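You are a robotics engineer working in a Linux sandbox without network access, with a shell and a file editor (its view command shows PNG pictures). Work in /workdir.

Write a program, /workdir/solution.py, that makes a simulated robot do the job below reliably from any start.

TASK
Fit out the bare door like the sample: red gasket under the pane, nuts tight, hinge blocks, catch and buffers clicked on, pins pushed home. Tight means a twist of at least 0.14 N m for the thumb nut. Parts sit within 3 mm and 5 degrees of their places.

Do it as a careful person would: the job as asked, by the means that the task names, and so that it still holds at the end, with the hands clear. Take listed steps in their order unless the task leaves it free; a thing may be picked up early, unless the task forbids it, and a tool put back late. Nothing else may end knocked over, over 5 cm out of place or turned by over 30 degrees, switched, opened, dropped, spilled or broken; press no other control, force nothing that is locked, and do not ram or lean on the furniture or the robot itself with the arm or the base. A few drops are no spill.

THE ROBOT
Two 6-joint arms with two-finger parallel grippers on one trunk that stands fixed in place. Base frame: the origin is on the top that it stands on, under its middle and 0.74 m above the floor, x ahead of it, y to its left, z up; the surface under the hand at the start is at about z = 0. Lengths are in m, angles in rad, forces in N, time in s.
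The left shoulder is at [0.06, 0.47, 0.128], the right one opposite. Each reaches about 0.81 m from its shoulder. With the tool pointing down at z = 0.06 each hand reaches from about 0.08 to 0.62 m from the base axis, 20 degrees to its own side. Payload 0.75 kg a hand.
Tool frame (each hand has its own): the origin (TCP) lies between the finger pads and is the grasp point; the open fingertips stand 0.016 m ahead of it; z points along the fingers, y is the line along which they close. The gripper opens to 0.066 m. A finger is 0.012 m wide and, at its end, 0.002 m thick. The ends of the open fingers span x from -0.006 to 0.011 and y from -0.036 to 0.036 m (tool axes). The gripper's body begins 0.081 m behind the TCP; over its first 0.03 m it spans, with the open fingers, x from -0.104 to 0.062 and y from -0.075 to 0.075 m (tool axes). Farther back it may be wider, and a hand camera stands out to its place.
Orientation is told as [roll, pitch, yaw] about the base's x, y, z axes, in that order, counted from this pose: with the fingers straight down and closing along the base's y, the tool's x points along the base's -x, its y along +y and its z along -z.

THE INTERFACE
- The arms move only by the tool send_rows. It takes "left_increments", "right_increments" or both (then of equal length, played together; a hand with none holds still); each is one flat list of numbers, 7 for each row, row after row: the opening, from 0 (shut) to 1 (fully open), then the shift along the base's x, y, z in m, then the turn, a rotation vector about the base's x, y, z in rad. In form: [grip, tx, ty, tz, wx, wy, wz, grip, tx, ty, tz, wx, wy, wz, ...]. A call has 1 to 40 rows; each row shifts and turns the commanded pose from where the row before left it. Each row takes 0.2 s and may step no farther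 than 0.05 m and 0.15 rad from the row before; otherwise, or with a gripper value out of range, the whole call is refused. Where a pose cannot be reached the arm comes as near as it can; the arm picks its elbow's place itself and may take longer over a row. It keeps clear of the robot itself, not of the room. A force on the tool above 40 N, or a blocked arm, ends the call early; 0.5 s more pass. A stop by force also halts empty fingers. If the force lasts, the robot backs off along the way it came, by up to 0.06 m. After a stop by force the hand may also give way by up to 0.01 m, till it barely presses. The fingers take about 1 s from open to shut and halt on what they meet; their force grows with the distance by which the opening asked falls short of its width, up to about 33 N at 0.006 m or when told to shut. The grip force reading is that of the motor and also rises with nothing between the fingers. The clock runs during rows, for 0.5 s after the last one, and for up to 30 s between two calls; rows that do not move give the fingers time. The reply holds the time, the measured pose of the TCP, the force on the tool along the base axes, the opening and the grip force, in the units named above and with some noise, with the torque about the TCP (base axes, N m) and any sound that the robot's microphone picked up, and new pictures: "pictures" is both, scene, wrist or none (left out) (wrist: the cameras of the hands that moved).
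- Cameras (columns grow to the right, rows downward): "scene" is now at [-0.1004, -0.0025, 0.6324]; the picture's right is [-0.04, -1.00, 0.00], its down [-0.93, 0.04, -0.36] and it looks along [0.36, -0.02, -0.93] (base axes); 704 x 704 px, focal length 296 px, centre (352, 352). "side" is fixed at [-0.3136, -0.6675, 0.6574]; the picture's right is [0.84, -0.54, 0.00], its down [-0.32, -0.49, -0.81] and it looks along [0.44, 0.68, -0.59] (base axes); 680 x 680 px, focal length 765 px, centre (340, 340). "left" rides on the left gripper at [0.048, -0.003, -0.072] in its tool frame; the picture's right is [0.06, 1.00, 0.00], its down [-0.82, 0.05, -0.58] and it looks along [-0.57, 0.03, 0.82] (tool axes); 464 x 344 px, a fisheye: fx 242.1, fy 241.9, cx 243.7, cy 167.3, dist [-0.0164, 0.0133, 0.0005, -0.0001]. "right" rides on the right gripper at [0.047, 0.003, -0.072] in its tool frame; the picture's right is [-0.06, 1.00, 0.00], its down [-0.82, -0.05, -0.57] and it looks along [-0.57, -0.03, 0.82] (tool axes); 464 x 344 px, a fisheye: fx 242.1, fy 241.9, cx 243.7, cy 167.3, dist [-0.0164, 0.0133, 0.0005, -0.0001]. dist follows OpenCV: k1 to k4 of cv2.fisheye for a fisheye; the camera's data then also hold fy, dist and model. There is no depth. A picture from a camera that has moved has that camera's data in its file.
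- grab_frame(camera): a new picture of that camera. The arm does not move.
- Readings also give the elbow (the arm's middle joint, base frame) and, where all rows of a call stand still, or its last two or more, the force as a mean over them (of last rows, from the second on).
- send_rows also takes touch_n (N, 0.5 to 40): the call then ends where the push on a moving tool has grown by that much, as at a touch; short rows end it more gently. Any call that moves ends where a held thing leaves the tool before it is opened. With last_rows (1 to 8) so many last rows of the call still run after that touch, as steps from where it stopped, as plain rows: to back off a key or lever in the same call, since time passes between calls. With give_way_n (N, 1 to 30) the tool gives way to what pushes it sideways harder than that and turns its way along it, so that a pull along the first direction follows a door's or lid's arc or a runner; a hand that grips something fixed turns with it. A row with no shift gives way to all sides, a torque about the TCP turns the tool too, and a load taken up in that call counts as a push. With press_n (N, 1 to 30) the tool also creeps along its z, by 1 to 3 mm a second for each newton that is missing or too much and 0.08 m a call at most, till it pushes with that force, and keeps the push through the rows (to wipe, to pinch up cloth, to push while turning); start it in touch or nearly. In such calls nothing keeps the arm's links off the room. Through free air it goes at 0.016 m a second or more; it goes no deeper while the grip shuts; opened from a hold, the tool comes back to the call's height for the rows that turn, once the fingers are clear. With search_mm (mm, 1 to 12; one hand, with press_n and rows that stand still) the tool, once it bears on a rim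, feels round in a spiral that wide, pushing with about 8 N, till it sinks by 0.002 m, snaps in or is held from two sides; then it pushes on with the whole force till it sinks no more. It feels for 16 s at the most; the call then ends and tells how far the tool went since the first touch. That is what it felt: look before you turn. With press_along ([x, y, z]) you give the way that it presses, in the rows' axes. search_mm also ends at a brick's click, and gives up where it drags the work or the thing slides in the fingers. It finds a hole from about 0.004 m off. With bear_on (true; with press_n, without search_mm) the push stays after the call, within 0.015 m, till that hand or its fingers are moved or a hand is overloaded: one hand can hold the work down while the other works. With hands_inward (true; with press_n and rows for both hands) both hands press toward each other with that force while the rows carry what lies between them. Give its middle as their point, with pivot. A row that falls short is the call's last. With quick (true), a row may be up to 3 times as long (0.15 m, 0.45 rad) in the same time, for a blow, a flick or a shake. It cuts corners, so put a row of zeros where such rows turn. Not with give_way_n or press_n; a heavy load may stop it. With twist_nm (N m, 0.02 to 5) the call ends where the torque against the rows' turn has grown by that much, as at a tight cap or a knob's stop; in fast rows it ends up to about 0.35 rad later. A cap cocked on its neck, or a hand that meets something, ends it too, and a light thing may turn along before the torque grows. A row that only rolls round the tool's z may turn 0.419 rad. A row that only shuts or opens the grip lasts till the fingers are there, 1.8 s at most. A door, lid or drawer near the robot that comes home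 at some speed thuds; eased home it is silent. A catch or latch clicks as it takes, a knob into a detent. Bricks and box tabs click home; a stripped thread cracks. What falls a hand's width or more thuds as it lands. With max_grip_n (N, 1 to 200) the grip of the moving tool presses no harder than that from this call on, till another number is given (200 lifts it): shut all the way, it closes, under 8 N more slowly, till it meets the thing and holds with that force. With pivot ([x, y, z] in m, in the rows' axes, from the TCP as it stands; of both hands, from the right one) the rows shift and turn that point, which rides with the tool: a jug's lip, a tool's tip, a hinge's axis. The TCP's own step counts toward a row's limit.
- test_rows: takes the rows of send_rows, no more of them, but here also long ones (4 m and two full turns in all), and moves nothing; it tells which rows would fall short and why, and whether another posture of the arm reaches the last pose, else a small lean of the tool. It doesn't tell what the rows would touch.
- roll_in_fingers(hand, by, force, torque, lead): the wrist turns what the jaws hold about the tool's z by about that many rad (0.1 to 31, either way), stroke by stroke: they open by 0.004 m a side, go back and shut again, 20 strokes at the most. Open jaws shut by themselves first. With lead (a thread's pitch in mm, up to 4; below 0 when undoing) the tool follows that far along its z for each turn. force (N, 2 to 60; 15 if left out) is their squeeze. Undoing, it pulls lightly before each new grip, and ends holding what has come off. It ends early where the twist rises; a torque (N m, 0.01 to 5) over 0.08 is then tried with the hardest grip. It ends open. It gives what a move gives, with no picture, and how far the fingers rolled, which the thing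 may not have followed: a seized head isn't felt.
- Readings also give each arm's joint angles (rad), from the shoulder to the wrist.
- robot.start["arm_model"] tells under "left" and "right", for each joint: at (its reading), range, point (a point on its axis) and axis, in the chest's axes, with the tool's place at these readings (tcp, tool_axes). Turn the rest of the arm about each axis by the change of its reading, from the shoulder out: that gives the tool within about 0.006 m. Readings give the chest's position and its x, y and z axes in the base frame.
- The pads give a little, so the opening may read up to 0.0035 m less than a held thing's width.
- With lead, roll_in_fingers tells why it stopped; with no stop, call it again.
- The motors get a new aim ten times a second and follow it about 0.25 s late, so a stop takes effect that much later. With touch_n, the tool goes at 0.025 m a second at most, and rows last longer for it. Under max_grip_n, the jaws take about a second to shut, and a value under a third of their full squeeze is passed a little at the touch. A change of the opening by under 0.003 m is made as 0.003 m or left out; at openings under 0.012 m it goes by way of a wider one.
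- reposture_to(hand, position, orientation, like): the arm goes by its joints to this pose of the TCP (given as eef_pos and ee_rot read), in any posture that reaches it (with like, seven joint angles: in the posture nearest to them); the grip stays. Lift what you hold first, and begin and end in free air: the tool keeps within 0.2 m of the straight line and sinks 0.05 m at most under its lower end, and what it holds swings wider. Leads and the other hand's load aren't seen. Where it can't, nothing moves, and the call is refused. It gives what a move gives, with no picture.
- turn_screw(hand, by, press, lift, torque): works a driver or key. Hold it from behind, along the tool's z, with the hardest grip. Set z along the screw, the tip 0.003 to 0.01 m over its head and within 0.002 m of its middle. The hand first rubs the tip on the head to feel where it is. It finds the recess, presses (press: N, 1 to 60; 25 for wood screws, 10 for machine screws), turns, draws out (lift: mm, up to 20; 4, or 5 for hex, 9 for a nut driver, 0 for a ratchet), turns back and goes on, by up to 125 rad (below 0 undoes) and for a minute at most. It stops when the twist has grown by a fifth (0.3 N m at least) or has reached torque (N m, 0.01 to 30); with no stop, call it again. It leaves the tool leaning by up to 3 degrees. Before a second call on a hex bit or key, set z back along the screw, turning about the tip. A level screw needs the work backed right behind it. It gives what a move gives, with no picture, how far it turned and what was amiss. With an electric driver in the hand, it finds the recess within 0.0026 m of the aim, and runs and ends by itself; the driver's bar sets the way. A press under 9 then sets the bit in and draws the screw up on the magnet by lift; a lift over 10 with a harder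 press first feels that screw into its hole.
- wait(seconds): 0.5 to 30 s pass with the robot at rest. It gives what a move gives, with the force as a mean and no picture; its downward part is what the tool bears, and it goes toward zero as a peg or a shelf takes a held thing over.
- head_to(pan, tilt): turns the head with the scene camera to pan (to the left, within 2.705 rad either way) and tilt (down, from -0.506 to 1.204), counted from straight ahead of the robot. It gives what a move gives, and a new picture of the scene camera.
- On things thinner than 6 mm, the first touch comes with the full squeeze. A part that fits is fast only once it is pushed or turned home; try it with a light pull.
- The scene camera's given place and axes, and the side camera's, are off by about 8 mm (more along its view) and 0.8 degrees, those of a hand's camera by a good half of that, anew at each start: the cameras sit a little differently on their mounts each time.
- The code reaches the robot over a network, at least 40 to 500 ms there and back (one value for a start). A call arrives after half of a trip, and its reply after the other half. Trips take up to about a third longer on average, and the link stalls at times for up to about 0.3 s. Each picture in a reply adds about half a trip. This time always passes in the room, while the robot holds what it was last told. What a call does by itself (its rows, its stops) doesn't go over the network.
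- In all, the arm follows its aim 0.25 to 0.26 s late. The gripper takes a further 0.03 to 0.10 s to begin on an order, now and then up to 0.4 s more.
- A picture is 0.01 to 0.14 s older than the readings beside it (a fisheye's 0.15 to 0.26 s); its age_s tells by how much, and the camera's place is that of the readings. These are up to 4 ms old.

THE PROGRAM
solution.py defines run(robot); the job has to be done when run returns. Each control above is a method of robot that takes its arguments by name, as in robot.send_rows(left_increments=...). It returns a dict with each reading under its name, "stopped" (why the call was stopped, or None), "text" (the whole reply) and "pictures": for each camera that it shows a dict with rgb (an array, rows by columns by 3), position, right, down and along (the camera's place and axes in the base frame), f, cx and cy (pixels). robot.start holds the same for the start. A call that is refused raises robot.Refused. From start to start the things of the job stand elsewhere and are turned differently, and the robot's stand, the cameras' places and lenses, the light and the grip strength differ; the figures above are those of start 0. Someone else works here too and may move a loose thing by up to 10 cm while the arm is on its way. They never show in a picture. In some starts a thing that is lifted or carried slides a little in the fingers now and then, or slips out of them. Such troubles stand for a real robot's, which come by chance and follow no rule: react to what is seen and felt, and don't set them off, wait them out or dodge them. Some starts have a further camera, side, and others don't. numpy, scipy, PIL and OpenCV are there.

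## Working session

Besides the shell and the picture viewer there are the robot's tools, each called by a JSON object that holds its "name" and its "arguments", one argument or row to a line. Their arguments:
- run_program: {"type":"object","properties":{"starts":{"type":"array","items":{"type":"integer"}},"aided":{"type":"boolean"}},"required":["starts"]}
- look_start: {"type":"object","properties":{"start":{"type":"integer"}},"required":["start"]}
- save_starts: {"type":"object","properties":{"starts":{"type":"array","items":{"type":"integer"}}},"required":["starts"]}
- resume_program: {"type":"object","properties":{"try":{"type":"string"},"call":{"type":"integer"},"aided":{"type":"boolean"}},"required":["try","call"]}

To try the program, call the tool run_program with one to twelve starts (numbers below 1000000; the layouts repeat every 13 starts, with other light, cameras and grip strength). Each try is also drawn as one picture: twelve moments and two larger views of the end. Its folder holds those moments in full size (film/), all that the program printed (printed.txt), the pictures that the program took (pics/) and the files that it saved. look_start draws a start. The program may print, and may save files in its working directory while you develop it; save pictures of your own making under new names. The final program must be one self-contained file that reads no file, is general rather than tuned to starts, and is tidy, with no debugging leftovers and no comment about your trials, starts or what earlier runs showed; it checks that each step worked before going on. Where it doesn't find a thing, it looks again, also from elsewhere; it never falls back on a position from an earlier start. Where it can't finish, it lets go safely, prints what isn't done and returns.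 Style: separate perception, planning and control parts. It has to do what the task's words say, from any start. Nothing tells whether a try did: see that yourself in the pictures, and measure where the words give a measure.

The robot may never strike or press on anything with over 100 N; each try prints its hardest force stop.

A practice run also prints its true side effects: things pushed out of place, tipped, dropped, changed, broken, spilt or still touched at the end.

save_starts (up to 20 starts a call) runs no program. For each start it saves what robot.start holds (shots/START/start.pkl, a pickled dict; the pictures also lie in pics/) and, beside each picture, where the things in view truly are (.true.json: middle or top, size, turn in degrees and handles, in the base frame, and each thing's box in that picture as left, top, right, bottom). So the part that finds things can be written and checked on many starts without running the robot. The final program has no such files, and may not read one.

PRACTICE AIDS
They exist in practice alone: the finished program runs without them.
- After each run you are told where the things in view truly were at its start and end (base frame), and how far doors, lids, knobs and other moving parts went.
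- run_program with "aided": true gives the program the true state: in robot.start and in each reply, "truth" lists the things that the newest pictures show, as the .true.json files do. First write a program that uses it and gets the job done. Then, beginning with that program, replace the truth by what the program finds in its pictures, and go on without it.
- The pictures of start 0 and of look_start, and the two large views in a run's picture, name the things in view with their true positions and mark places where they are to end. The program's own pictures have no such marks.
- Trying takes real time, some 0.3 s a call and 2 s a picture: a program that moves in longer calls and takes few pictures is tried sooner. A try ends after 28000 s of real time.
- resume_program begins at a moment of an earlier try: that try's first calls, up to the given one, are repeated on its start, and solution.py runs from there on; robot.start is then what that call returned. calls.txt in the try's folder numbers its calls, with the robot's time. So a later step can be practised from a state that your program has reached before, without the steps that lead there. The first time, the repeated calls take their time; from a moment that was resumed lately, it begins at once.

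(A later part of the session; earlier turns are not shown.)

```bash
cd /workdir; cat src/40_plan.py src/50_control.py
```

```text
# ======================================================================================================
# Planning
# ======================================================================================================

@dataclass(frozen=True, eq=False)
class Seat:
    """Where a part belongs, in the door's frame."""
    kind: Kind
    place: tuple
    entry: float = 0.0          # how far short of its place the part first meets its guides
    yaws: tuple = (0, np.pi)    # the turns at which it may be brought in, the better ones first
    behind: float = 0.0         # how far behind the place the part's frame lies

    def pose(self, yaw=None):
        return flat(*self.place, self.yaws[0] if yaw is None else yaw) @ flat(-self.behind, 0)

    def __str__(self):
        return f"{self.kind.name} at ({1e3 * self.place[0]:.0f}, {1e3 * self.place[1]:.0f}) mm on the door"


ACROSS = (np.pi / 2, -np.pi / 2)
SLANTED = (np.pi / 4, -np.pi / 4, 3 * np.pi / 4, -3 * np.pi / 4)
ANY = tuple(np.radians(np.arange(0, 360, 30)))

SEATS = (Seat(GASKET, (0, 0, 0.002), 0.008), Seat(PANE, (0, 0, 0.006), 0.005),
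         *(Seat(BAR, (0, v, 0.012), 0.020) for v in (0.031, -0.031)),
         *(Seat(NUT, (u, v, 0.020), 0.012, ANY) for u in (0.036, -0.036) for v in (0.031, -0.031)),
         *(Seat(BLOCK, (u, 0.052, 0.002), 0.007) for u in (-0.098, 0.098)),
         Seat(CATCH, (0, -0.057, 0.002), 0.007),
         *(Seat(BUFFER, (u, v, 0.002), 0.009, yaws + SLANTED)
           for u in (0.104, -0.104) for v, yaws in ((0, (0, np.pi)), (-0.052, ACROSS))),
         *(Seat(PIN, (u, 0.052, 0.020), PIN_TIP - PIN_HEAD / 2, (yaw,)) for u, yaw in ((-0.08, np.pi), (0.08, 0))))

REACH = 0.565               # from the shoulder to the wrist, seen from above
WRIST = 0.2                 # from the wrist to the TCP
CARRY_Z = 0.085             # the TCP's height on its way
FINGERTIPS = np.array([0.003, 0, TIP])
PIN_GRIP = 0.015            # from the middle of a pin's head to that of the fingertips

# Points on the widest parts of the hand, in the tool frame: its rail, its bracket and its camera.
HULL = 1e-3 * np.array([[x, y, -81] for x in (-30, 16, 62) for y in (-75, -38, 0, 38, 75)]
                       + [[x, y, z] for x, z in ((-104, -81), (-67, -81), (75, -60)) for y in (-20, 20)])
OPEN_TIPS = FINGERTIPS + [[0, -0.036, 0], [0, 0.036, 0]]


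@dataclass(frozen=True)
class Grasp:
    """A way to hold a part: turned about the upright, and leaning about the line along which the fingers close."""
    kind: Kind
    turn: float = 0.0
    lean: float = 0.0
    skew: float = 0.0   # a further turn of the hand, which the part follows as the fingers shut

    @property
    def crosswise(self):
        """Whether the fingers hold other sides than those that stay free on the door."""
        return not self.kind.round and abs(np.sin(self.turn)) > 0.5

    @property
    def width(self):
        if self.kind is PIN:
            return 0.006
        return self.kind.size[0 if (self.kind is CATCH) != self.crosswise else 1]

    @property
    def opening(self):
        return min(self.width + 0.014 + 0.016 * abs(self.skew), FULL_OPENING)

    @property
    def final(self):
        """Whether the part can go to its seat in this grasp."""
        if self.kind is PIN and self.turn:
            return False
        return not self.crosswise and (not self.lean or self.kind in (GASKET, PANE, BAR))

    @property
    def tool(self):
        """The tool's pose in the part's frame. A pin is held by its shaft, its tip under the camera."""
        along, yaw = {PIN: (PIN_GRIP, np.pi), CATCH: (0, np.pi / 2)}.get(self.kind, (0, 0))
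        pads = flat(along, 0, self.kind.tips + 0.005 * abs(self.lean), yaw + self.turn + self.skew)
        return pads @ frame(turn=(0, self.lean, 0)) @ FINGERS_DOWN @ frame(-FINGERTIPS * [self.kind is not NUT, 1, 1])


def grasps_of(kind):
    turns = ANY if kind.round else (0, np.pi) + ACROSS * (kind in (BLOCK, CATCH))
    grasps = [Grasp(kind, turn, lean) for turn in turns for lean in (0, 0.3, -0.3, 0.55, -0.55)]
    narrow = [grasp for grasp in grasps if kind is CATCH and grasp.crosswise and grasp.lean]
    return grasps + [replace(grasp, skew=skew) for grasp in narrow for skew in (0.4, -0.4)]


def hover(pose, height=CARRY_Z):
    """The pose drawn back along the fingers to a height."""
    return pose @ frame((0, 0, (height - pose[2, 3]) / pose[2, 2]))


def reaches(arm, pose):
    """Whether the pose lies within the arm's length and the turn of its wrist."""
    return (length(apply(pose, (0, 0, -WRIST))[:2] - arm.chain.shoulder[:2]) < REACH
            and abs(arm.joints_for(pose)[5]) < 2.85)


def stand_clearance(stand, pose):
    """How far the hand keeps from the sloping stand and the sample on it."""
    front, right, left = stand
    x, y, z = apply(pose, np.vstack([HULL, OPEN_TIPS])).T
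    return np.max([(z - 0.075 - 1.19 * (x - front)) / 1.55, front - 0.02 - x, right - y, y - left], axis=0).min()


def awkwardness(arm, stand, pose):
    """The cost of a pose: near the stand, the mast or the arm's own foot, or with far to turn. Infinite if barred."""
    room = stand_clearance(stand, pose)
    if room < 0.004 or not reaches(arm, pose):
        return np.inf
    hull = apply(pose, HULL)[:, :2]
    rooms = np.array([room, length(hull).min() - 0.02, length(hull - arm.chain.shoulder[:2]).min() - 0.06])
    return 60 * np.maximum(0.025 - rooms, 0).sum() + 0.15 * abs(arm.joints_for(pose)[5] - arm.joints[5])


def crowding(view, part, grasp):
    """The share of the ground under the open fingers that other things take up in a picture."""
    steps = np.linspace(0, 0.02, 9)
    spots = np.array([(x, sign * (grasp.opening / 2 - 0.003 + step), TIP)
                      for step in steps for x in (-0.007, -0.002, 0.003, 0.008, 0.013) for sign in (-1, 1)])
    spots = apply(part.pose @ grasp.tool, spots) * [1, 1, 0] + UP * (part.pose[2, 3] + 0.003)
    pixels = view.project(spots)
    free = np.maximum(view.sample(view.paint(part.ground), pixels), view.sample(view.paint("mat"), pixels))
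    known = view.sample(view.without(part.kind, part.pose).clear, pixels) * view.shows(pixels)
    return np.average((1 - free) * known, weights=np.repeat(np.linspace(3, 0.5, len(steps)), 10))


def plan_route(arm, stand, goal, opening, height=CARRY_Z):
    """Poses that lead over the things on the bench to above the goal; None if the arm cannot get down to it."""
    here = arm.pose
    lift = [arm.lifted(height)] if here[2, 3] < height - 0.01 else []
    open_spot = np.array([0.2, np.sign(arm.chain.shoulder[1]) * 0.22, 0.14])
    detour = [arm.lifted(0.12), arm.swung(here, open_spot), arm.swung(goal, open_spot), hover(goal, 0.12)]
    margin = [goal] + [frame((x, y, -0.01)) @ goal for x, y in 0.004 * np.array([(1, 1), (-1, 1), (-1, -1), (1, -1)])]
    if length((hover(goal) - hover(here))[:2, 3]) < 0.01 and length(gap(here, goal)[3:]) < 0.1:
        lift = []
    for route in (lift + [hover(goal, height)], detour + [hover(goal, height)]):
        path = arm.path(route, 0.04, 0.3)
        if (min(stand_clearance(stand, arm.chain.pose(joints)) for joints in path[len(path) // 4:]) > 0
                and arm.can_follow(route + margin, opening)):
            return route
    return None


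def best_of(arm, stand, options, opening, height=CARRY_Z):
    """The cheapest of (choice, tool pose, extra cost) that the arm gets to, and the route; None if there is none."""
    costs = [awkwardness(arm, stand, pose) + extra for _, pose, extra in options]
    for index in np.argsort(costs)[:40]:
        choice, pose, _ = options[index]
        route = np.isfinite(costs[index]) and plan_route(arm, stand, pose, opening(choice), height)
        if route:
            return choice, route
    return None


def plan_grasp(arm, stand, part, view=None, height=CARRY_Z):
    def cost(grasp):
        crowd = crowding(view, part, grasp) if view else 0
        return 3 * (not grasp.final) + 4 * abs(grasp.lean) + abs(grasp.skew) + 15 * crowd

    options = [(grasp, part.pose @ grasp.tool, cost(grasp)) for grasp in grasps_of(part.kind)]
    return best_of(arm, stand, options, lambda grasp: grasp.opening, height)


def plan_seating(arm, stand, door, seat, held):
    """The turn at which a part that lies so in the hand is brought to its seat, and the route there."""
    options = [(yaw, door @ seat.pose(yaw) @ inverse(held), 1.5 * (seat.kind is BUFFER and yaw in SLANTED))
               for yaw in seat.yaws]
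    if seat.kind is PIN:    # the hand goes as far as the block
        options = [(yaw, door @ seat.pose(yaw) @ flat(-0.014 * bool(seat.entry), 0) @ inverse(held),
                    abs(wrap(yaw, np.pi))) for yaw in seat.yaws]
    return best_of(arm, stand, options, lambda _: Grasp(seat.kind).opening)


def plan_stroke(arm, stand):
    """The least and the greatest roll of the wrist at which the hand, where it is, keeps clear of things."""
    def free(roll):
        poses = [arm.pose @ flat(0, 0, 0, angle) for angle in np.linspace(0, roll - arm.roll, 12)]
        return min(stand_clearance(stand, pose) for pose in poses) > 0.004 and arm.can_roll(roll - arm.roll)

    return [next((roll for roll in np.linspace(end, arm.roll, 5)[:-1] if free(roll)), arm.roll) for end in (-2.85, 2.85)]


def passing_seat(kind, door, giver, taker):
    """A spot between the glazing bars where one hand can lay a part for another."""
    def stretch(u):
        return max(length(apply(door, (u, 0, 0))[:2] - arm.chain.shoulder[:2]) for arm in (giver, taker))

    def suits(yaw):     # a pin can go to its seat one way round only
        return (reaches(giver, door @ seat.pose(yaw) @ inverse(giver.held))
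                and all(reaches(taker, door @ seat.pose(yaw + off) @ Grasp(PIN).tool) for off in (-0.25, 0, 0.25)))

    place = min(np.linspace(-1, 1, 9) * {PIN: 0.02, BLOCK: 0.014}.get(kind, 0.03), key=stretch), 0, GROUNDS["green"]
    if kind is not PIN:
        return Seat(kind, place, 0, (0, np.pi) if kind is CATCH else ACROSS)
    seat = Seat(PIN, place, 0, tuple(map(sum, product((0, np.pi), np.linspace(-0.5, 0.5, 5)))), PIN_GRIP)
    return replace(seat, yaws=tuple(filter(suits, seat.yaws)) or seat.yaws)


def plan_view(arm, stand, place):
    """The route to a pose from which the hand's camera overlooks a place on the bench."""
    offset = place[:2] - arm.chain.shoulder[:2]
    spot = arm.chain.shoulder[:2] + unit(offset) * np.clip(length(offset), 0.2, 0.5)
    poses = [hand_pose(*unit(spot) * max(length(spot), 0.15), 0.16, yaw) for yaw in ANY]
    options = [(pose, pose, 60 * max(apply(inverse(pose), place)[0], 0)) for pose in poses]     # it sees little behind
    plan = best_of(arm, stand, options, lambda _: FULL_OPENING, 0.16)
    return plan and plan[1]


def plan_pin_view(arm, stand, door, seat):
    """The route to a pose from which a pin's tip is seen to stand out beyond the door's rim."""
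    options = []
    for yaw in seat.yaws[0] + np.array([np.pi / 2, 0, -np.pi / 2]):
        camera = np.array([np.sign(seat.place[0]) * 0.055, seat.place[1] - 0.02 * np.sin(yaw), 0.075])
        pose = door @ hand_pose(*camera, yaw) @ frame((-0.048, 0, 0))
        options.append((pose, pose, 0))
    return best_of(arm, stand, options, lambda _: FULL_OPENING)


def plan_hold(arm, stand, door, seat):
    """A pose at which the shut fingers press on the far hinge block, clear of the hand at a pin; and the route."""
    end = -np.sign(seat.place[0])
    spot = apply(door, (end * 0.102, seat.place[1], FLOOR_Z + BLOCK.size[2]))
    pusher = door @ seat.pose() @ flat(-0.06, 0) @ Grasp(PIN).tool
    taken = np.vstack([apply(raised(pusher, rise), HULL) for rise in (0, 0.025, 0.05)])
    options = []
    for swing, lean, yaw in product((-0.5, 0, 0.5, 1, 1.5), (0.5, 0.68), ANY):
        away = door[:3, :3] @ (end * np.cos(swing), -np.sin(swing), 0)
        pose = frame(spot, lean * np.cross(UP, away)) @ hand_pose(0, 0, 0, yaw) @ frame(-FINGERTIPS)
        hull = apply(pose, HULL)
        apart, bend = length(hull[:, None] - taken).min(), arm.joints_for(pose)[4]  # a straight wrist steers badly
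        wants = np.maximum([0.05 - apart, 0.045 - hull[:, 2].min(), 0.3 - bend], 0)
        options.append((pose, pose, wants @ (150, 200, 8)))
    return best_of(arm, stand, options, lambda _: 0, 0.11)


# ======================================================================================================
# Control: the arms
# ======================================================================================================

class Arm:
    """Brings one hand to true poses: it takes up the joints' play and corrects by the readings."""

    PLAY = 1e-3 * np.array([4.2, 11.7, 7.5, 1.5, 1.5, 5.4])
    SAG = 1e-3 * np.array([0, -14, -12, 0, 0, 0])
    FINE = [1, 3, 4, 5]     # the joints that make small moves well; the others move in jerks
    STILL = np.zeros(6)

    def __init__(self, rig, side):
        self.rig, self.side, self.calibration = rig, side, rig.calibration
        self.chain = rig.calibration.chains[side]
        self.joints, self.slack, self.lag, self.opening = None, np.zeros(6), np.zeros(6), FULL_OPENING
        self.grasp = self.held = None   # how it holds a part, and that part's pose in the tool frame
        self.origin = None              # that part as it lay before
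        self.overhang = 0.0             # how much farther the fingertips reach than they seem to
        self.axis = -UP                 # the tool's z as commanded; only turns about it leave the other joints still
        self.mirror = np.sign(self.chain.axes[5] @ self.chain.tool[:3, 2])
        self.read(rig.robot.start)

    def read(self, reply):
        near = np.array(reply[self.side + "_joint angles"])[Chain.MOVING]
        joints = self.chain.solve(read_pose(reply, self.side), near)
        if self.joints is not None and np.abs(joints - self.joints).max() > 0.002:
            self.calibration.travelled(self.side, joints - self.joints)
        self.joints, self.width = joints, reply[self.side + "_grip_width"]
        self.force = np.array(reply[self.side + "_contact_force"])
        self.torque = np.array(reply[self.side + "_ft_torque"])

    @property
    def pose(self):
        return self.calibration.tool(self.side, self.joints)

    @property
    def roll(self):
        """The last joint's angle, counted the way in which a nut is tightened."""
        return self.mirror * self.joints[5]

    def heading(self, place):
        offset = place - self.chain.shoulder
        return np.arctan2(offset[1], offset[0])

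    def swung(self, pose, place):
        """The pose taken to another place without a roll of the wrist."""
        return frame(place, turn_matrix(UP * wrap(self.heading(place) - self.heading(pose[:3, 3]))) @ pose[:3, :3])

    def joints_for(self, goal):
        heading = self.heading(goal[:3, 3])
        near = [self.mirror * heading, 0.2, 1.5, 0, 1.4, self.mirror * wrap(heading - yaw_of(goal @ FINGERS_DOWN))]
        return self.calibration.joints_for(self.side, goal, np.array(near))

    def between(self, first, last, step, turn_step=0.12):
        """Joint readings, without the first, along a straight line that bends only to go round the shoulder."""
        poses = [self.chain.pose(joints) for joints in (first, last)]
        x, y, z = np.transpose([pose[:3, 3] - self.chain.shoulder for pose in poses])
        radii, headings, change = np.hypot(x, y), np.arctan2(y, x), last - first
        turn = abs(change[0] - change[5]) + abs(change[3]) + abs(change[1] + change[2] + change[4])
        count = int(np.ceil(max(length(gap(*poses)[:3]) / step, turn / min(turn_step, 8 * step), 1)))
        path = []
        for share in np.arange(1, count) / count:
            shares, sweep = np.array([1 - share, share]), np.ptp(headings) / np.pi
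            chord = np.sinc(sweep) / np.sum(shares * np.sinc(shares * sweep) / radii)
            radius, heading = np.clip(chord, min(*radii, 0.22), max(radii)), shares @ headings
            place = self.chain.shoulder + [radius * np.cos(heading), radius * np.sin(heading), shares @ z]
            joints = first + share * change
            path.append(self.chain.solve(frame(place, self.chain.pose(joints)[:3, :3]), joints))
        return path + [last]

    def path(self, goals, step, turn_step=0.12):
        path = [self.joints]
        for goal in goals:
            path += self.between(path[-1], self.joints_for(goal), step, turn_step)
        return path[1:]

    def rows_along(self, path):
        """The rows that lead the joints along the path, and the slack that each leaves in them."""
        joints, slack = self.joints, self.slack
        pose, rows, slacks = self.chain.pose(joints + slack + self.SAG), [], []
        for target in path:
            slack = np.clip(slack + self.PLAY * (target - joints) / 4e-4, -self.PLAY, self.PLAY)
            joints, command = target, self.chain.pose(target + slack + self.SAG)
            twist = gap(pose, command)
            pieces = int(max(length(twist[:3]) / 0.049, length(twist[3:]) / 0.148)) + 1
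            rows += [twist / pieces] * pieces
            slacks += [slack] * pieces
            pose = command
        return rows, slacks

    def increments(self, rows, opening):
        share = np.clip(opening / FULL_OPENING, 0, 1)
        return {self.side + "_increments": [float(value) for row in rows for value in (share, *row)]}

    def can_play(self, rows, opening):
        """Whether the arm gets through these rows without meeting its limits or the robot."""
        try:
            return "fall short" not in self.rig.robot.test_rows(**self.increments(rows, opening))["text"]
        except self.rig.robot.Refused:
            return False

    def can_follow(self, goals, opening):
        for step in (0.04, 0.06, 0.1, 0.2):
            path = self.path(goals, step, 8 * step)
            if len(path) <= 40:
                break
        poses = [self.chain.pose(joints) for joints in [self.joints] + path]
        return self.can_play([gap(a, b) for a, b in zip(poses, poses[1:])], opening)

    def lifted(self, height):
        """The hand's pose at no less than a height: drawn back along its fingers or, for lack of room, straight up."""
        here = self.pose
        if here[2, 3] >= height:
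            return here
        poses = [hover(here, height), raised(here, height - here[2, 3])]
        if length(here[:2, 2]) < 0.1:
            return poses[0]
        return next((pose for pose in poses if self.can_follow([pose], self.opening)), here)

    def can_roll(self, angle):
        return self.can_play(self.roll_rows(angle, 0.4), self.opening)

    def send(self, rows, **options):
        reply = self.rig.call("send_rows", **self.increments(rows, self.opening), **options)
        if not reply["stopped"]:
            for row in rows:
                self.axis = turn_matrix(row[3:]) @ self.axis
        elif "twist_nm" not in options:
            self.axis = self.chain.pose(self.joints + self.SAG)[:3, 2]
        return reply

    def follow(self, path, still=0, pictures=None):
        path = np.clip(path, *self.chain.limits)
        rows, slacks = self.rows_along(path)
        rows = rows + [self.STILL] * still
        for first in range(0, len(rows), 40):
            last = first + 40 >= len(rows)
            reply = self.send(rows[first:first + 40], **({"pictures": pictures} if pictures and last else {}))
            self.slack = slacks[:first + 40][-1]
            if reply["stopped"]:
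                raise Trouble(f"the {self.side} hand was stopped: {reply['stopped']}")
        self.lag = path[-1] - self.joints
        if length(gap(self.chain.pose(self.joints), self.chain.pose(path[-1]))[:3]) > 0.03:
            raise Trouble(f"the {self.side} hand falls short")
        return reply

    def move(self, *goals, step=0.035, **options):
        return self.follow(self.path(goals, step), **options)

    def miss(self, goal, point=(0, 0, TIP)):
        """How far a point of the tool is from where the goal has it, and the turn that is missing."""
        return np.r_[apply(goal, point) - apply(self.pose, point), gap(self.pose, goal)[3:]]

    def fine_turns(self, shift, yaw, point):
        """The turns of the fine joints that shift a point of the tool and turn it about the upright; the lean caused."""
        pose, jacobian = self.chain.walk(self.joints)
        rates = np.vstack([jacobian[:3] + np.cross(jacobian[3:].T, pose[:3, :3] @ point).T, jacobian[5]])
        change = np.zeros(6)
        change[self.FINE] = np.linalg.solve(rates[:, self.FINE], np.r_[shift, yaw])
        return change, jacobian[3:5] @ change

    def aim(self, goal, point, back):
        """Stand off the goal by a small shift, so that the fine joints alone can bring the point there."""
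        for _ in range(3):
            off = self.joints_for(goal) + self.fine_turns(back, 0, point)[0]
            self.follow(self.between(self.joints, off, 0.01), still=1)
            miss = self.miss(goal, point)
            lean = miss[3:5] - self.fine_turns(miss[:3], miss[5], point)[1]
            if length(lean) < 0.012 and length(miss[:3] + back) < 0.6 * length(back):
                return

    def steer(self, point, *goals):
        """Bring a point of the tool through nearby goals with the fine joints alone."""
        path = [self.joints]
        for goal in goals:
            miss = self.miss(goal, point)
            joints = self.joints + self.fine_turns(miss[:3], miss[5], point)[0]
            count = int(np.abs(joints - path[-1])[[1, 4]].max() / 0.009) + 1
            path += list(np.linspace(path[-1], joints, count + 1)[1:])
        return self.follow(path[1:], still=1)

    def sink(self, point, goal):
        """Lower a point of the tool in gentle dips till it is below the goal. False if it is held up on the way."""
        radius = length(self.pose[:2, 3] - self.chain.shoulder[:2])
        dip = np.clip(0.0035 * (radius / 0.35) ** 2, 0.003, 0.007)
        heights, excess = [-self.miss(goal, point)[2]], 0.0
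        while heights[-1] > 0:
            self.steer(point, raised(goal, heights[-1] - dip))
            heights.append(-self.miss(goal, point)[2])
            share = (heights[-2] - heights[-1]) / dip
            excess = excess + self.lag * np.eye(6)[1] if share < 0.7 else 0.0
            note('    dip %.1f: %.2f' % (dip * 1e3, share), self.miss(goal, point)[:3] * -1e3, 'F', self.force)  #DEV
            if share < 0.35 and len(heights) > 2:
                break
        self.slack = self.slack + excess
        return heights[-1] <= 0

    def ease_off(self):
        """Take back what the hand presses with after sink."""
        self.follow([self.joints])

    def touch(self, goal):
        """Set the shut fingers down on what lies at the goal."""
        self.aim(goal, FINGERTIPS, 0.005 * UP)
        return not self.sink(FINGERTIPS, raised(goal, -0.005))

    def roll_rows(self, angle, step):
        count = int(abs(angle) / step) + 1
        return [np.r_[0, 0, 0, self.axis * angle / count]] * count

    def roll_to(self, roll, step=0.41, still=0, **options):
        """Turn the last joint alone."""
        angle = roll - self.roll
        self.slack = np.r_[self.slack[:5], self.mirror * np.sign(angle) * self.PLAY[5]]
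        return self.send(self.roll_rows(angle, step) + [self.STILL] * still, **options)

    def find_axis(self, roll):
        """Roll by about half a turn in free air, and learn the commanded axis from how the wrist sways."""
        joints, angle = self.joints, roll - self.roll
        self.roll_to(roll, still=1)
        across = np.linalg.svd(self.axis[None])[2][1:].T
        rates = np.linalg.inv(self.chain.walk(joints)[1])[3:5, 3:]
        sway = rates @ np.cross(self.axis, ((turn_matrix(self.axis * angle) - np.eye(3)) @ across).T).T
        error = across @ np.linalg.solve(sway, (self.joints - joints)[3:5])
        note('  axis error', error * 1e3, 'sway', (self.joints - joints) * 1e3)  #DEV
        self.axis = unit(self.axis + turn_matrix(self.axis * angle) @ error)

    def press(self, force, along=-UP, rows=8, **options):
        """Creep along a direction until the hand pushes with this force."""
        return self.send([self.STILL] * rows, press_n=force, press_along=[float(x) for x in along], **options)

    def grip(self, opening):
        self.opening = opening
        return self.send([self.STILL])

    def view(self, reply=None):
        """What the hand's camera shows, in a reply or now."""
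        reply = reply or self.rig.robot.grab_frame(camera=self.side)
        view = View(reply["pictures"][self.side])
        view.pose = self.calibration.camera(self.side, self.joints)
        view.clear = finger_cover(view, self.calibration.mount(self.side), self.width)
        return view

    def look(self, *goals, **options):
        return self.view(self.move(*goals, still=2, pictures="wrist", **options))

    @property
    def parking(self):
        side = np.sign(self.chain.shoulder[1])
        return hand_pose(0.30, 0.62 * side, 0.2, 0.5 * side)

    def park(self):
        """Lift the hand and take it out of the way of the other hand and of the head's camera."""
        here, side = self.pose, np.sign(self.chain.shoulder[1])
        if length(gap(here, self.parking)[:3]) > 0.05:
            beside = [self.swung(here, np.array([0.2, 0.24 * side, 0.18]))] if here[1, 3] * side < 0.2 else []
            self.move(self.lifted(0.11), *beside, self.parking, step=0.045)


class Rig:
    """The robot, with all that is known of where its hands and the door are."""

    def __init__(self, robot):
        self.robot = robot
        self.calibration = Calibration(robot.start)
        self.arms = [Arm(self, side) for side in ("right", "left")]
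        self.sounds, self.done = [], []

    def other(self, arm):
        return self.arms[1 - self.arms.index(arm)]

    def heard(self, sound):
        return any(sound in str(sounds) for sounds in self.sounds)

    def call(self, control, **arguments):
        try:
            reply = getattr(self.robot, control)(**arguments)
        except self.robot.Refused as refusal:
            raise Trouble(f"a move was refused: {refusal}") from refusal
        for arm in self.arms:
            arm.read(reply)
        if reply.get("heard"):
            self.sounds.append(reply["heard"])
        return reply
```

```bash
cd /workdir; cat src/60_skills.py src/70_job.py
```

```text
# ======================================================================================================
# Control: looking about
# ======================================================================================================

class Lookout:
    """Takes the cameras to where they see the door and the parts."""

    # Places (ahead, to the arm's side, up) and turns from which a hand learns where it truly is.
    TOUR = ((0, 0.05, 0.10, -1.4), (-0.02, 0.03, 0.11, -2.8), (0, 0.07, 0.08, 1.3), (0.03, 0.09, 0.07, 0),
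            (-0.02, 0.04, 0.07, -0.7))
    # Places on each side of the bench over which a lost part is looked for.
    SWEEP = ((0.06, 0.1), (0.02, 0.26), (0.18, 0.22), (0.32, 0.2), (0.26, 0.38))

    def __init__(self, rig):
        self.rig, self.calibration = rig, rig.calibration
        for arm in rig.arms:
            arm.park()
        picture = self.scene()
        self.door_from_scene(View(picture))
        for arm in rig.arms:
            self.tour(arm)
        self.bench = Bench(picture, self.calibration.door)

    def scene(self):
        return self.rig.robot.grab_frame(camera="scene")["pictures"]["scene"]

    def door_from_scene(self, view):
        door, score = search_door(view, (0.2, 0), (0.2, 0.25), np.radians(np.arange(-180, 0, 3)))
        note('scene door', score, door[:2, 3] * 1e3, np.degrees(yaw_of(door)))  #DEV
        self.calibration.assume(self.calibration.DOOR, door, 0.01, 0.06)

    def over_door(self, arm, ahead, aside, height, yaw):
        side, shoulder = np.sign(arm.chain.shoulder[1]), arm.chain.shoulder[:2]
        offset = self.calibration.door[:2, 3] + [ahead, side * aside] - shoulder
        return hand_pose(*(shoulder + unit(offset) * min(length(offset), 0.53)), height, side * yaw)

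    def tour(self, arm):
        view = arm.look(self.over_door(arm, 0, 0.04, 0.15, 0))
        self.calibration.learn_fingers(view, arm.side, arm.width)
        view.pose = self.calibration.camera(arm.side, arm.joints)
        if not self.search_door(arm, view):
            self.find_door(arm)
        for place in self.TOUR:
            goal = self.over_door(arm, *place)
            if arm.can_follow([goal], arm.opening):
                self.see_door(arm, arm.look(goal), (16, 8, 4, 3))
        self.feel_floor(arm)
        arm.park()

    def feel_floor(self, arm):
        """Touch the door's floor, to learn how far the fingertips truly reach."""
        def goal():
            spot = min(apply(self.calibration.door, [(u, 0.02, FLOOR_Z) for u in (-0.08, 0.08)]),
                       key=lambda place: length(place - arm.chain.shoulder))
            return hand_pose(*spot, arm.heading(spot)) @ frame(-FINGERTIPS)

        arm.opening = 0.04
        if arm.can_follow([hover(goal()), goal()], 0) and self.see_door(arm, arm.look(hover(goal()), raised(goal(), 0.03))):
            arm.grip(0)
            if arm.touch(raised(goal(), 0.002)):
                arm.overhang = -arm.miss(goal())[2]
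            note('OVERHANG', arm.side, '%.1f' % (arm.overhang * 1e3))  #DEV
            arm.move(raised(goal(), 0.025), step=0.01)

    def see_door(self, arm, view, reaches=(8, 4, 3)):
        """Sharpen the door's pose from a hand's picture. False if the door is not where it was."""
        before = inverse(self.calibration.door) @ arm.pose  #DEV
        open_view = view.without(arm.grasp.kind, arm.pose @ arm.held) if arm.grasp else view
        fit = self.calibration.learn_door(open_view, arm.side, arm.joints, reaches)
        note('  door', 'ok' if fit else 'REJECTED', fs(self.calibration.last), gap(before, inverse(self.calibration.door) @ arm.pose) * 1e3)  #DEV
        view.pose = self.calibration.camera(arm.side, arm.joints)
        return fit is not None

    def look_at_door(self, arm, *goals, **options):
        """Move, and take a picture by which the door, that may have been pushed a little, is placed anew."""
        view = arm.look(*goals, **options)
        self.calibration.doubt(self.calibration.DOOR, 0.002, 0.015)
        if self.see_door(arm, view, (16, 8, 4, 3)):
            return view
        self.calibration.doubt(self.calibration.DOOR, 0.01, 0.06)
        if self.search_door(arm, view):
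            return view
        self.find_door(arm)
        view = arm.look(hover(goals[-1], 0.11), goals[-1])
        self.see_door(arm, view)
        return view

    def search_door(self, arm, view):
        door = self.calibration.door
        seen, score = search_door(view, door[:2, 3], (0.06, 0.06), yaw_of(door) + np.radians(np.arange(-16, 17, 2)))
        note('  search door %.2f' % score, gap(door, seen) * 1e3)  #DEV
        if score < 0.15:
            return False
        self.calibration.learn_roughly(arm.side, arm.joints, seen)
        view.pose = self.calibration.camera(arm.side, arm.joints)
        return self.see_door(arm, view, (16, 8, 4, 3))

    def find_door(self, arm):
        """Look for the door anew from above; if need be, with the head's camera first."""
        self.rig.other(arm).park()
        for attempt, yaw in enumerate((0, -0.8, 0.5)):
            if attempt:
                arm.park()
                self.door_from_scene(View(self.scene()))
            self.calibration.doubt(self.calibration.DOOR, 0.02, 0.12)
            if self.search_door(arm, arm.look(arm.lifted(0.1), self.over_door(arm, 0, 0.04, 0.15, yaw))):
                return
        raise Trouble("the door is not to be found")

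    def survey(self):
        for arm in self.rig.arms:
            arm.park()
        self.bench.update(self.scene(), self.calibration.door)

    def locate(self, arm, view, part):
        """The part where a hand's picture truly shows it near its supposed pose, or None."""
        kind, calibration = part.kind, self.calibration
        calibration.assume(calibration.PART, part.pose, 0.004, 1e-4 if kind.round else 0.1)
        lie = inverse(calibration.place(calibration.PART)) @ part.pose
        fit = calibration.learn_part(view, arm.side, arm.joints, kind, lie)
        pose = calibration.place(calibration.PART) @ lie
        note('  locate', kind.name, part.ground, fs(fit), gap(part.pose, pose) * 1e3)  #DEV
        view.pose = calibration.camera(arm.side, arm.joints)
        return replace(part, pose=pose) if fit and fit.share > 0.5 else None

    def spot(self, arm, view, kind, near):
        """The loose part of a kind that a hand's picture shows closest to a place, or None."""
        door = self.calibration.door
        grounds = ("mat", "steel", "green") if on_door(door, near, 0.1) else ("mat",)
        parts = spot_parts(view, kind, near[:2], (0.12, 0.12), grounds)
        for part in sorted(parts, key=lambda part: length((part.pose[:3, 3] - near)[:2])):
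            place = part.pose[:3, 3]
            seated = any(seat.kind.paint == kind.paint and length((apply(door, seat.place) - place)[:2]) < 0.018
                         for seat in self.rig.done)
            if not seated and on_door(door, place) == (part.ground in ("steel", "green")):
                part = self.locate(arm, view, part)
                if part:
                    return part
        return None

    def recognise(self, arm, view, part):
        """The part as a hand's picture shows it, where it is thought to lie or near by; or None."""
        if part.propped or part.ground == "green":
            return self.locate(arm, view, part) or self.spot(arm, view, part.kind, part.pose[:3, 3])
        return self.spot(arm, view, part.kind, part.pose[:3, 3]) or self.locate(arm, view, part)

    def look_for(self, arm, kind, place):
        """Look down on a place from higher up. Gives the picture and the part in it, or None for either."""
        arm.opening = FULL_OPENING
        route = plan_view(arm, self.bench.stand, place)
        view = route and arm.look(*route)
        return view, view and self.spot(arm, view, kind, place)

    def search(self, kind):
        """Go over the door and the bench with the hands' cameras until a loose part of a kind shows."""
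        door = self.calibration.door
        ends = sorted(apply(door, [(u, 0, 0) for u in (-0.07, 0.07)]), key=lambda place: place[1])
        for arm, end in zip(self.rig.arms, ends):
            self.rig.other(arm).park()
            side = np.sign(arm.chain.shoulder[1])
            for place in [end] + [np.array([x, side * y, 0]) for x, y in self.SWEEP]:
                part = self.look_for(arm, kind, place)[1]
                if part:
                    return part
        raise Trouble(f"no loose {kind.name} is to be found")


# ======================================================================================================
# The job
# ======================================================================================================

class Job:
    """Goes through the seats in their order, and tries again where a step fails."""

    TRIES = 10
    SKILLS = {GASKET: Laying, PANE: Laying, BAR: Laying, NUT: Screwing,
              BLOCK: Clicking, CATCH: Clicking, BUFFER: Clicking, PIN: Pinning}

    def __init__(self, rig):
        self.rig, self.calibration = rig, rig.calibration
        self.lookout = Lookout(rig)
        self.handler = Handler(rig, self.lookout)
        self.wanted = None  # the loose part that is to be taken next, about where it lies
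        self.misses = []    # the poses at which parts were looked for in vain

    def nearest_arm(self, place):
        return min(self.rig.arms, key=lambda arm: length(place[:2] - arm.chain.shoulder[:2]))

    def holder(self):
        return next((arm for arm in self.rig.arms if arm.grasp), None)

    def effort(self, arm, part):
        return min(awkwardness(arm, self.handler.stand, part.pose @ grasp.tool) for grasp in grasps_of(part.kind))

    def taker(self, part):
        """The nearer arm, unless only the other one gets at the part."""
        arm = self.nearest_arm(part.pose[:3, 3])
        other = self.rig.other(arm)
        return other if np.isinf(self.effort(arm, part)) and np.isfinite(self.effort(other, part)) else arm

    def fitter(self, seat):
        """The arm that suits a seat best: the nearer one or, for a pin, the one toward which it is pushed."""
        return self.nearest_arm(apply(self.calibration.door @ seat.pose(), (0.4 * (seat.kind is PIN), 0, 0)))

    def choose(self, kind):
        """The loose part of a kind that is easiest to get at."""
        def missed(part):
            return sum(length((part.pose - pose)[:2, 3]) < 0.03 for pose in self.misses)

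        for again in (False, True):
            if again:
                self.lookout.survey()
            parts = [part for part in self.lookout.bench.parts if part.kind is kind and missed(part) < 2]
            if parts:
                return min(parts, key=lambda part: self.effort(self.taker(part), part) + 5 * missed(part))
        return self.lookout.search(kind)

    def fetch(self, seat):
        """Get a part into a hand that can bring it to the seat. Gives that arm."""
        arm = self.holder()
        if not arm:
            self.wanted = self.wanted or self.choose(seat.kind)
            arm = self.taker(self.wanted)
        for _ in range(4):
            if not arm.grasp:
                self.handler.take(arm, self.wanted)
            self.wanted, fitter = None, self.fitter(seat)
            if (arm.grasp.final and (arm is fitter or seat.kind is not PIN)
                    and plan_seating(arm, self.handler.stand, self.calibration.door, seat, arm.held)):
                return arm
            if self.SKILLS[seat.kind] is Laying:
                break
            self.wanted, arm = self.handler.pass_on(arm, fitter), fitter
        raise Trouble("no hand can bring it there")

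    def regroup(self):
        """After a failed step: free and lift the hands, and see what they still hold."""
        for arm in sorted(self.rig.arms, key=lambda arm: -arm.pose[2, 2]):   # a leaning hand may be in the other's way
            here = arm.pose
            if not arm.grasp and arm.opening == 0 and arm.width > 0.003:
                arm.grip(arm.width + 0.01)
            if not arm.grasp and here[2, 3] < CARRY_Z:
                arm.move(raised(here, 0.02), arm.lifted(0.11), step=0.015)
        arm = self.holder()
        if arm:
            self.wanted = None
            self.handler.check_hold(arm, arm.look(raised(arm.pose, 0.01), arm.lifted(0.1), step=0.015))

    def fit(self, seat):
        skill, arm = self.SKILLS[seat.kind](self.rig, self.lookout), None
        self.wanted, self.misses = None, []
        for attempt in range(self.TRIES):
            try:
                if attempt:
                    self.regroup()
                if not arm:
                    if self.holder() and attempt % 3 == 2:
                        self.wanted = self.handler.put_back(self.holder())
                    holder = self.fetch(seat)
                    skill.put(holder, seat)
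                    arm = holder
                skill.finish(arm, seat)
                self.rig.done.append(seat)
                return
            except Trouble as trouble:
                note('TROUBLE', trouble)  #DEV
                print(f"The {seat}: {trouble}.")
                if isinstance(trouble, Lost):
                    self.misses += [self.wanted.pose] if self.wanted and not trouble.part else []
                    arm, self.wanted = None, trouble.part
                    if not trouble.part:
                        self.lookout.bench.parts = []
        raise Trouble(f"the {seat} could not be fitted")

    def work(self):
        try:
            for seat in SEATS:
                if seat not in self.rig.done:  #DEV
                    self.fit(seat)  #DEV
                continue  #DEV
                self.fit(seat)
        finally:
            if self.holder():
                self.handler.put_back(self.holder())


def run(robot):
    rig = Rig(robot)
    robot.rig = rig  #DEV
    for step in (lambda: Job(rig).work(), *(arm.park for arm in rig.arms)):
        try:
            step()
        except Trouble as trouble:
            print(f"Stopped: {trouble}.")
    missing = [str(seat) for seat in SEATS if seat not in rig.done]
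    print("Not done: " + "; ".join(missing) if missing else "The door is fitted out.")
```

```bash
cd /workdir; sed -n 1,290p src/65_fitter.py
```

```text
# ======================================================================================================
# Control: handling the parts
# ======================================================================================================

class Lost(Trouble):
    """A part is not where it should be. If it has strayed, `part` tells about where to look for it."""

    def __init__(self, message, part=None):
        super().__init__(message)
        self.part = part


class Handler:
    """Picks parts up, watches them in the hand and sets them down."""

    GASKET_GRIP = 0.033     # the gasket gives way, so it is held by width

    # Offsets, along and across, at which a part is tried on its guides, one after the other.
    TRIALS = [(0, 0)] * 3 + [(radius * np.cos(angle), radius * np.sin(angle))
                             for radius, count in ((0.0011, 6), (0.002, 7))
                             for angle in 2 * np.pi * 0.43 * np.arange(count)]

    def __init__(self, rig, lookout):
        self.rig, self.lookout, self.calibration = rig, lookout, rig.calibration
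        self.stand = lookout.bench.stand

    def close_in(self, arm, part):
        """Bring the open hand over a part, following it if it is moved. Gives the part and the grasp."""
        kind = part.kind
        for _ in range(4):
            arm.opening, place = FULL_OPENING, part.pose[:3, 3]
            plan = plan_grasp(arm, self.stand, part, height=0.11)
            view = arm.look(*plan[1]) if plan else None
            part = view and self.lookout.recognise(arm, view, part)
            if not part:
                view, part = self.lookout.look_for(arm, kind, place)
            if not part:
                raise Lost(f"the {kind.name} is not where it was seen")
            plan = plan_grasp(arm, self.stand, part, view)
            if not plan:
                raise Trouble(f"the {kind.name} is out of the {arm.side} hand's reach")
            grasp, route = plan
            note('  grasp turn %.0f lean %.1f crowd %.2f' % (np.degrees(grasp.turn), grasp.lean, crowding(view, part, grasp)), len(route))  #DEV
            arm.opening = grasp.opening
            above = raised(part.pose @ grasp.tool, max(kind.size[2] - kind.tips + 0.012, 0.025))
            found = self.lookout.locate(arm, arm.look(*route, above), part)
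            if found:
                return found, grasp
        raise Lost(f"the {kind.name} cannot be made out")

    def take(self, arm, part):
        self.rig.other(arm).park()
        self.rig.robot.tag = 'take ' + part.kind.name; note('TAKE', arm.side, part.kind.name, part.pose[:3, 3] * 1e3)  #DEV
        part, grasp = self.close_in(arm, part)
        kind, goal = part.kind, raised(part.pose @ grasp.tool, arm.overhang)
        arm.aim(goal, FINGERTIPS, 0.005 * UP)
        for _ in range(4):
            arm.steer(FINGERTIPS, goal)
            if arm.miss(goal)[2] > -0.001:
                break
        arm.grip(self.GASKET_GRIP if kind is GASKET else 0)
        note('  gripped w %.1f' % (arm.width * 1e3), 'miss', arm.miss(goal) * 1e3, 'F', arm.force)  #DEV
        planned = inverse(replace(grasp, skew=0).tool)
        arm.held = nudged(planned, gap(planned, inverse(arm.pose) @ part.pose) * [1, 0, 1, 0, 1, 0])
        if kind.round:
            arm.held = arm.held @ flat(0, 0, 0, grasp.turn)
        arm.grasp, arm.origin = grasp, replace(part, pose=arm.pose @ arm.held)
        self.lookout.bench.forget(part)
        self.check_hold(arm, arm.look(raised(arm.pose, 0.015), hover(arm.pose), step=0.02), doubt=4)

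    def check_hold(self, arm, view, doubt=1):
        """See that the part is still in the hand, and how it lies there."""
        def fit(slide, tilt, reaches):
            along_pads = np.abs(arm.held[:3, :3].T)
            spread = np.r_[along_pads @ [slide, 0.0002 * doubt, slide],
                           along_pads @ [0.005, 0.005 if kind is NUT else tilt, 0.005 * doubt]]
            return fit_pose(view, shape, arm.pose @ arm.held, spread, reaches)

        kind, lying = arm.grasp.kind, arm.pose @ arm.held
        shape = replace(kind, size=(kind.size[0], arm.width, kind.size[2])) if kind is GASKET else kind
        still, slid = fit(0.00025 * doubt, 0.005 * doubt, (4, 3, 2)), fit(0.004, 0.15, (14, 7, 4, 2))
        note('  held', *('| %s %s' % (' '.join(fs(f).split(' ', 4)[:4]), f.values * 1e3 if f else '') for f in (still, slid)), 'w %.1f' % (arm.width * 1e3))  #DEV
        if arm.width < 0.6 * arm.grasp.width or (kind is GASKET and not (still or slid)):
            arm.grasp = None
            raise Lost(f"the {kind.name} has left the hand", Part(kind, flat(*lying[:2, 3], 0, yaw_of(lying)), "mat"))
        margin = 0.08
        if on_door(self.calibration.door, lying[:3, 3], 0.03):  # shadows there mislead, and it is as pale as the catch
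            margin = np.inf if kind is CATCH else 0.3
        if slid and slid.share > 0.8 and (not still or still.surprise > 25 or slid.share > still.share + margin):
            note('  SLID')  #DEV
            arm.held = arm.held @ nudged(np.eye(4), slid.values)
        elif still and still.share > 0.8:
            arm.held = arm.held @ nudged(np.eye(4), still.values)

    def goal(self, arm, pose):
        """The tool's pose that has the held part at a pose in the door's frame."""
        return self.calibration.door @ pose @ inverse(arm.held)

    def short_of(self, arm, pose):
        """The held part's place in the frame of its seat."""
        return (inverse(self.calibration.door @ pose) @ arm.pose @ arm.held)[:3, 3]

    def present(self, arm, seat, short):
        """Bring the part to a shift short of its seat, looking at the door and at the part. Gives the seat's pose."""
        self.rig.robot.tag = 'place ' + seat.kind.name; note('PLACE', arm.side, seat)  #DEV
        for _ in range(3):
            plan = plan_seating(arm, self.stand, self.calibration.door, seat, arm.held)
            if not plan:
                raise Trouble(f"the {arm.side} hand cannot get there")
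            pose = seat.pose(plan[0])
            near = pose @ frame(short)
            if self.glance(arm, *plan[1][:-1], hover(self.goal(arm, near))) and self.glance(arm, self.goal(arm, near)):
                return pose
            self.lookout.find_door(arm)
        raise Trouble("the door cannot be made out")

    def glance(self, arm, *goals):
        view = arm.look(*goals, step=0.03 if len(goals) > 1 else 0.015)
        seen = self.lookout.see_door(arm, view)
        self.check_hold(arm, view)
        return seen

    def enter(self, arm, seat, pose):
        """Lower the part onto its guides, trying beside the spot until it goes in."""
        depth = min(0.45 * seat.entry, 0.0035)
        for number, trial in enumerate(self.TRIALS):
            if number % 5 == 1:
                self.calibration.doubt(self.calibration.DOOR, 0.001, 0.01)
                self.glance(arm, self.goal(arm, raised(pose, seat.entry + 0.01)))
            if number == 2 and seat.kind is not PANE:
                self.feel_guides(arm, seat, pose)
            foot, rim = arm.held[:3, 3], self.goal(arm, pose @ frame((*trial, seat.entry)))
            if number < 3 or number % 5 == 1:
                arm.aim(rim, foot, 0.003 * UP)
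            else:
                arm.steer(foot, raised(rim, 0.003))
            entered = arm.sink(foot, raised(rim, -depth))
            note('  enter', np.array(trial) * 1e3, 'at', self.short_of(arm, pose) * 1e3, 'tilt', arm.miss(rim)[3:] * 1e3, 'F', arm.force)  #DEV
            if entered:
                return
        raise Trouble("it does not go in")

    def feel_guides(self, arm, seat, pose):
        """Set the part down on top of its guides, well beside the spot, to learn how low it truly hangs."""
        foot = arm.held[:3, 3]
        top = self.goal(arm, frame((0, -0.0045 * np.sign(seat.place[1] + 1e-6), seat.entry)) @ pose)
        arm.move(raised(arm.pose, 0.012), step=0.006)
        arm.aim(top, foot, 0.008 * UP)
        if not arm.sink(foot, raised(top, -0.005)):
            error = self.short_of(arm, pose)[2] + 0.0005 - seat.entry
            note('  FELT error %.1f' % (error * 1e3))  #DEV
            arm.held = arm.held @ frame((0, 0, -error))
        arm.move(raised(arm.pose, 0.006), step=0.006)

    def lower(self, arm, pose):
        """Lower the part until it rests."""
        for _ in range(8):
            height = self.short_of(arm, pose)[2]
            arm.move(self.goal(arm, raised(pose, max(height - 0.007, -0.002))), step=0.003)
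            note('  lower', self.short_of(arm, pose) * 1e3, 'F', arm.force)  #DEV
            now = self.short_of(arm, pose)[2]
            if now < 0 or (height - now < 0.001 and (height < 0.004 or arm.force[2] > 8)):
                return

    @staticmethod
    def release(arm, spare=0.008):
        opening, arm.grasp = arm.grasp.width + spare, None
        arm.grip(opening)

    def look_over(self, arm, seat):
        """Bring the empty hand to above a seat, and look down at the door."""
        here, door = arm.pose, self.calibration.door
        route = [raised(here, 0.02)] * int(here[2, 3] < 0.07) + [arm.lifted(0.09)]
        if length(apply(door, seat.place)[:2] - here[:2, 3]) > 0.06:
            plan = plan_seating(arm, self.stand, door, seat, inverse(Grasp(seat.kind).tool))
            if not plan:
                raise Trouble(f"the {arm.side} hand cannot get there")
            arm.move(*plan[1])
            route = [arm.lifted(0.09)]
        return self.lookout.look_at_door(arm, *route, step=0.012)

    def pass_on(self, arm, taker):
        """Lay the part on the pane for the taker. Gives it as it lies there."""
        kind = arm.grasp.kind
        seat = passing_seat(kind, self.calibration.door, arm, taker)
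        self.lower(arm, self.present(arm, seat, (0, 0, 0.026)))
        lying = arm.pose @ arm.held
        self.release(arm, 0.01)
        arm.move(raised(arm.pose, 0.02), hover(arm.pose), step=0.012)
        return Part(kind, flat(*lying[:2, 3], 0, yaw_of(lying)) @ kind.lying_on("green"), "green")

    def put_back(self, arm):
        """Lay the part down where it was taken from. Gives it as it lies there."""
        goal = arm.origin.pose @ inverse(arm.held)
        route = plan_route(arm, self.stand, goal, arm.opening)
        if route:
            arm.move(*route, raised(goal, 0.015))
            arm.aim(goal, FINGERTIPS, 0.005 * UP)
        else:
            goal = raised(arm.pose, -(arm.pose @ arm.held)[2, 3])
        arm.sink(FINGERTIPS, raised(goal, 0.001))
        self.release(arm)
        arm.move(raised(arm.pose, 0.02), hover(arm.pose), step=0.012)
        return arm.origin


# ======================================================================================================
# Control: fitting the parts
#
# Each way of fitting has two steps: put, which leaves the held part on its seat, and finish, which makes
# it fast and checks it, and may be repeated.
# ======================================================================================================

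class Laying(Handler):
    """The gasket, the pane and the glazing bars."""

    def put(self, arm, seat):
        pose = self.present(arm, seat, (0, 0, max(seat.entry + 0.007, STUD_Z + 0.006 - seat.place[2])))
        self.calibration.window_open = False
        if seat.kind is GASKET:
            self.spring_in(arm, pose)
        else:
            self.enter(arm, seat, pose)
            self.lower(arm, pose)
            self.release(arm)

    def spring_in(self, arm, pose):
        """Let the gasket spring open between its guides. In the window, the opening fingers would catch the door."""
        foot = arm.held[:3, 3]
        goal = self.goal(arm, raised(pose, 0.0035 + np.clip(TIP + arm.overhang - foot[2], 0, 0.0025)))
        arm.aim(raised(goal, 0.004), foot, 0.007 * UP)
        arm.steer(foot, raised(goal, 0.004))
        arm.steer(foot, goal)
        note('  gasket at', self.short_of(arm, pose) * 1e3, 'F', arm.force)  #DEV
        self.release(arm, 0.005)
        wide = arm.opening
        for rise in (0.003, 0.006, 0.009, 0.012):
            if arm.width > wide - 0.01:
                return
            note('  CAUGHT w %.1f' % (arm.width * 1e3), arm.miss(goal) * 1e3)  #DEV
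            arm.grip(self.GASKET_GRIP - 0.002)
            arm.move(raised(goal, rise), step=0.003)
            arm.grip(wide)

    def finish(self, arm, seat):
        view = self.look_over(arm, seat)
        for again in (False, True):
            if again:
                view = self.lookout.look_at_door(arm, self.lookout.over_door(arm, 0, 0.03, 0.1, -0.7))
            pose = self.calibration.door @ seat.pose()
            fit = fit_pose(view, seat.kind, pose, [0.002, 0.002, 0.002, 0.03, 0.03, 0.03], (8, 4, 2))
            note('  SEATED', fs(fit), fit.values * 1e3 if fit else '')  #DEV
            if fit and fit.share > 0.55 and np.all(np.abs(fit.values) < [0.0027, 0.0027, 0.003, 0.08, 0.04, 0.05]):
                return
        pose = pose @ nudged(np.eye(4), fit.values if fit else np.zeros(6))
        raise Lost("it does not lie in its place", Part(seat.kind, pose, "steel", propped=True))


class Clicking(Handler):
    """The hinge blocks, the catch and the buffers."""

    def snaps(self, arm, forces):
        """Press down, harder each time, until a snap is heard."""
        for force in forces:
            if self.rig.heard("snap"):
                break
            arm.press(force)
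            note('  press', force, 'z %.1f' % (1e3 * arm.pose[2, 3]), 'F', arm.force)  #DEV
        arm.press(1)
        return self.rig.heard("snap")

    def put(self, arm, seat):
        pose = self.present(arm, seat, (0, 0, 0.018))
        self.rig.sounds.clear()
        self.enter(arm, seat, pose)
        self.snaps(arm, (15, 21))
        note('  relaxed', self.short_of(arm, pose) * 1e3, 'F', arm.force)  #DEV
        self.release(arm, 0.007)

    def finish(self, arm, seat):
        """If it has not snapped on yet, press it from above with shut fingers."""
        self.look_over(arm, seat)
        if not self.rig.heard("snap"):
            top = apply(self.calibration.door @ seat.pose(), (0, 0, seat.kind.size[2] + arm.overhang))
            goal = hand_pose(*top, yaw_of(arm.pose @ FINGERS_DOWN)) @ frame(-FINGERTIPS)
            arm.opening = 0
            arm.move(raised(goal, 0.015), step=0.012)
            snapped = arm.touch(raised(goal, 0.002)) and self.snaps(arm, (21, 27, 33))
```

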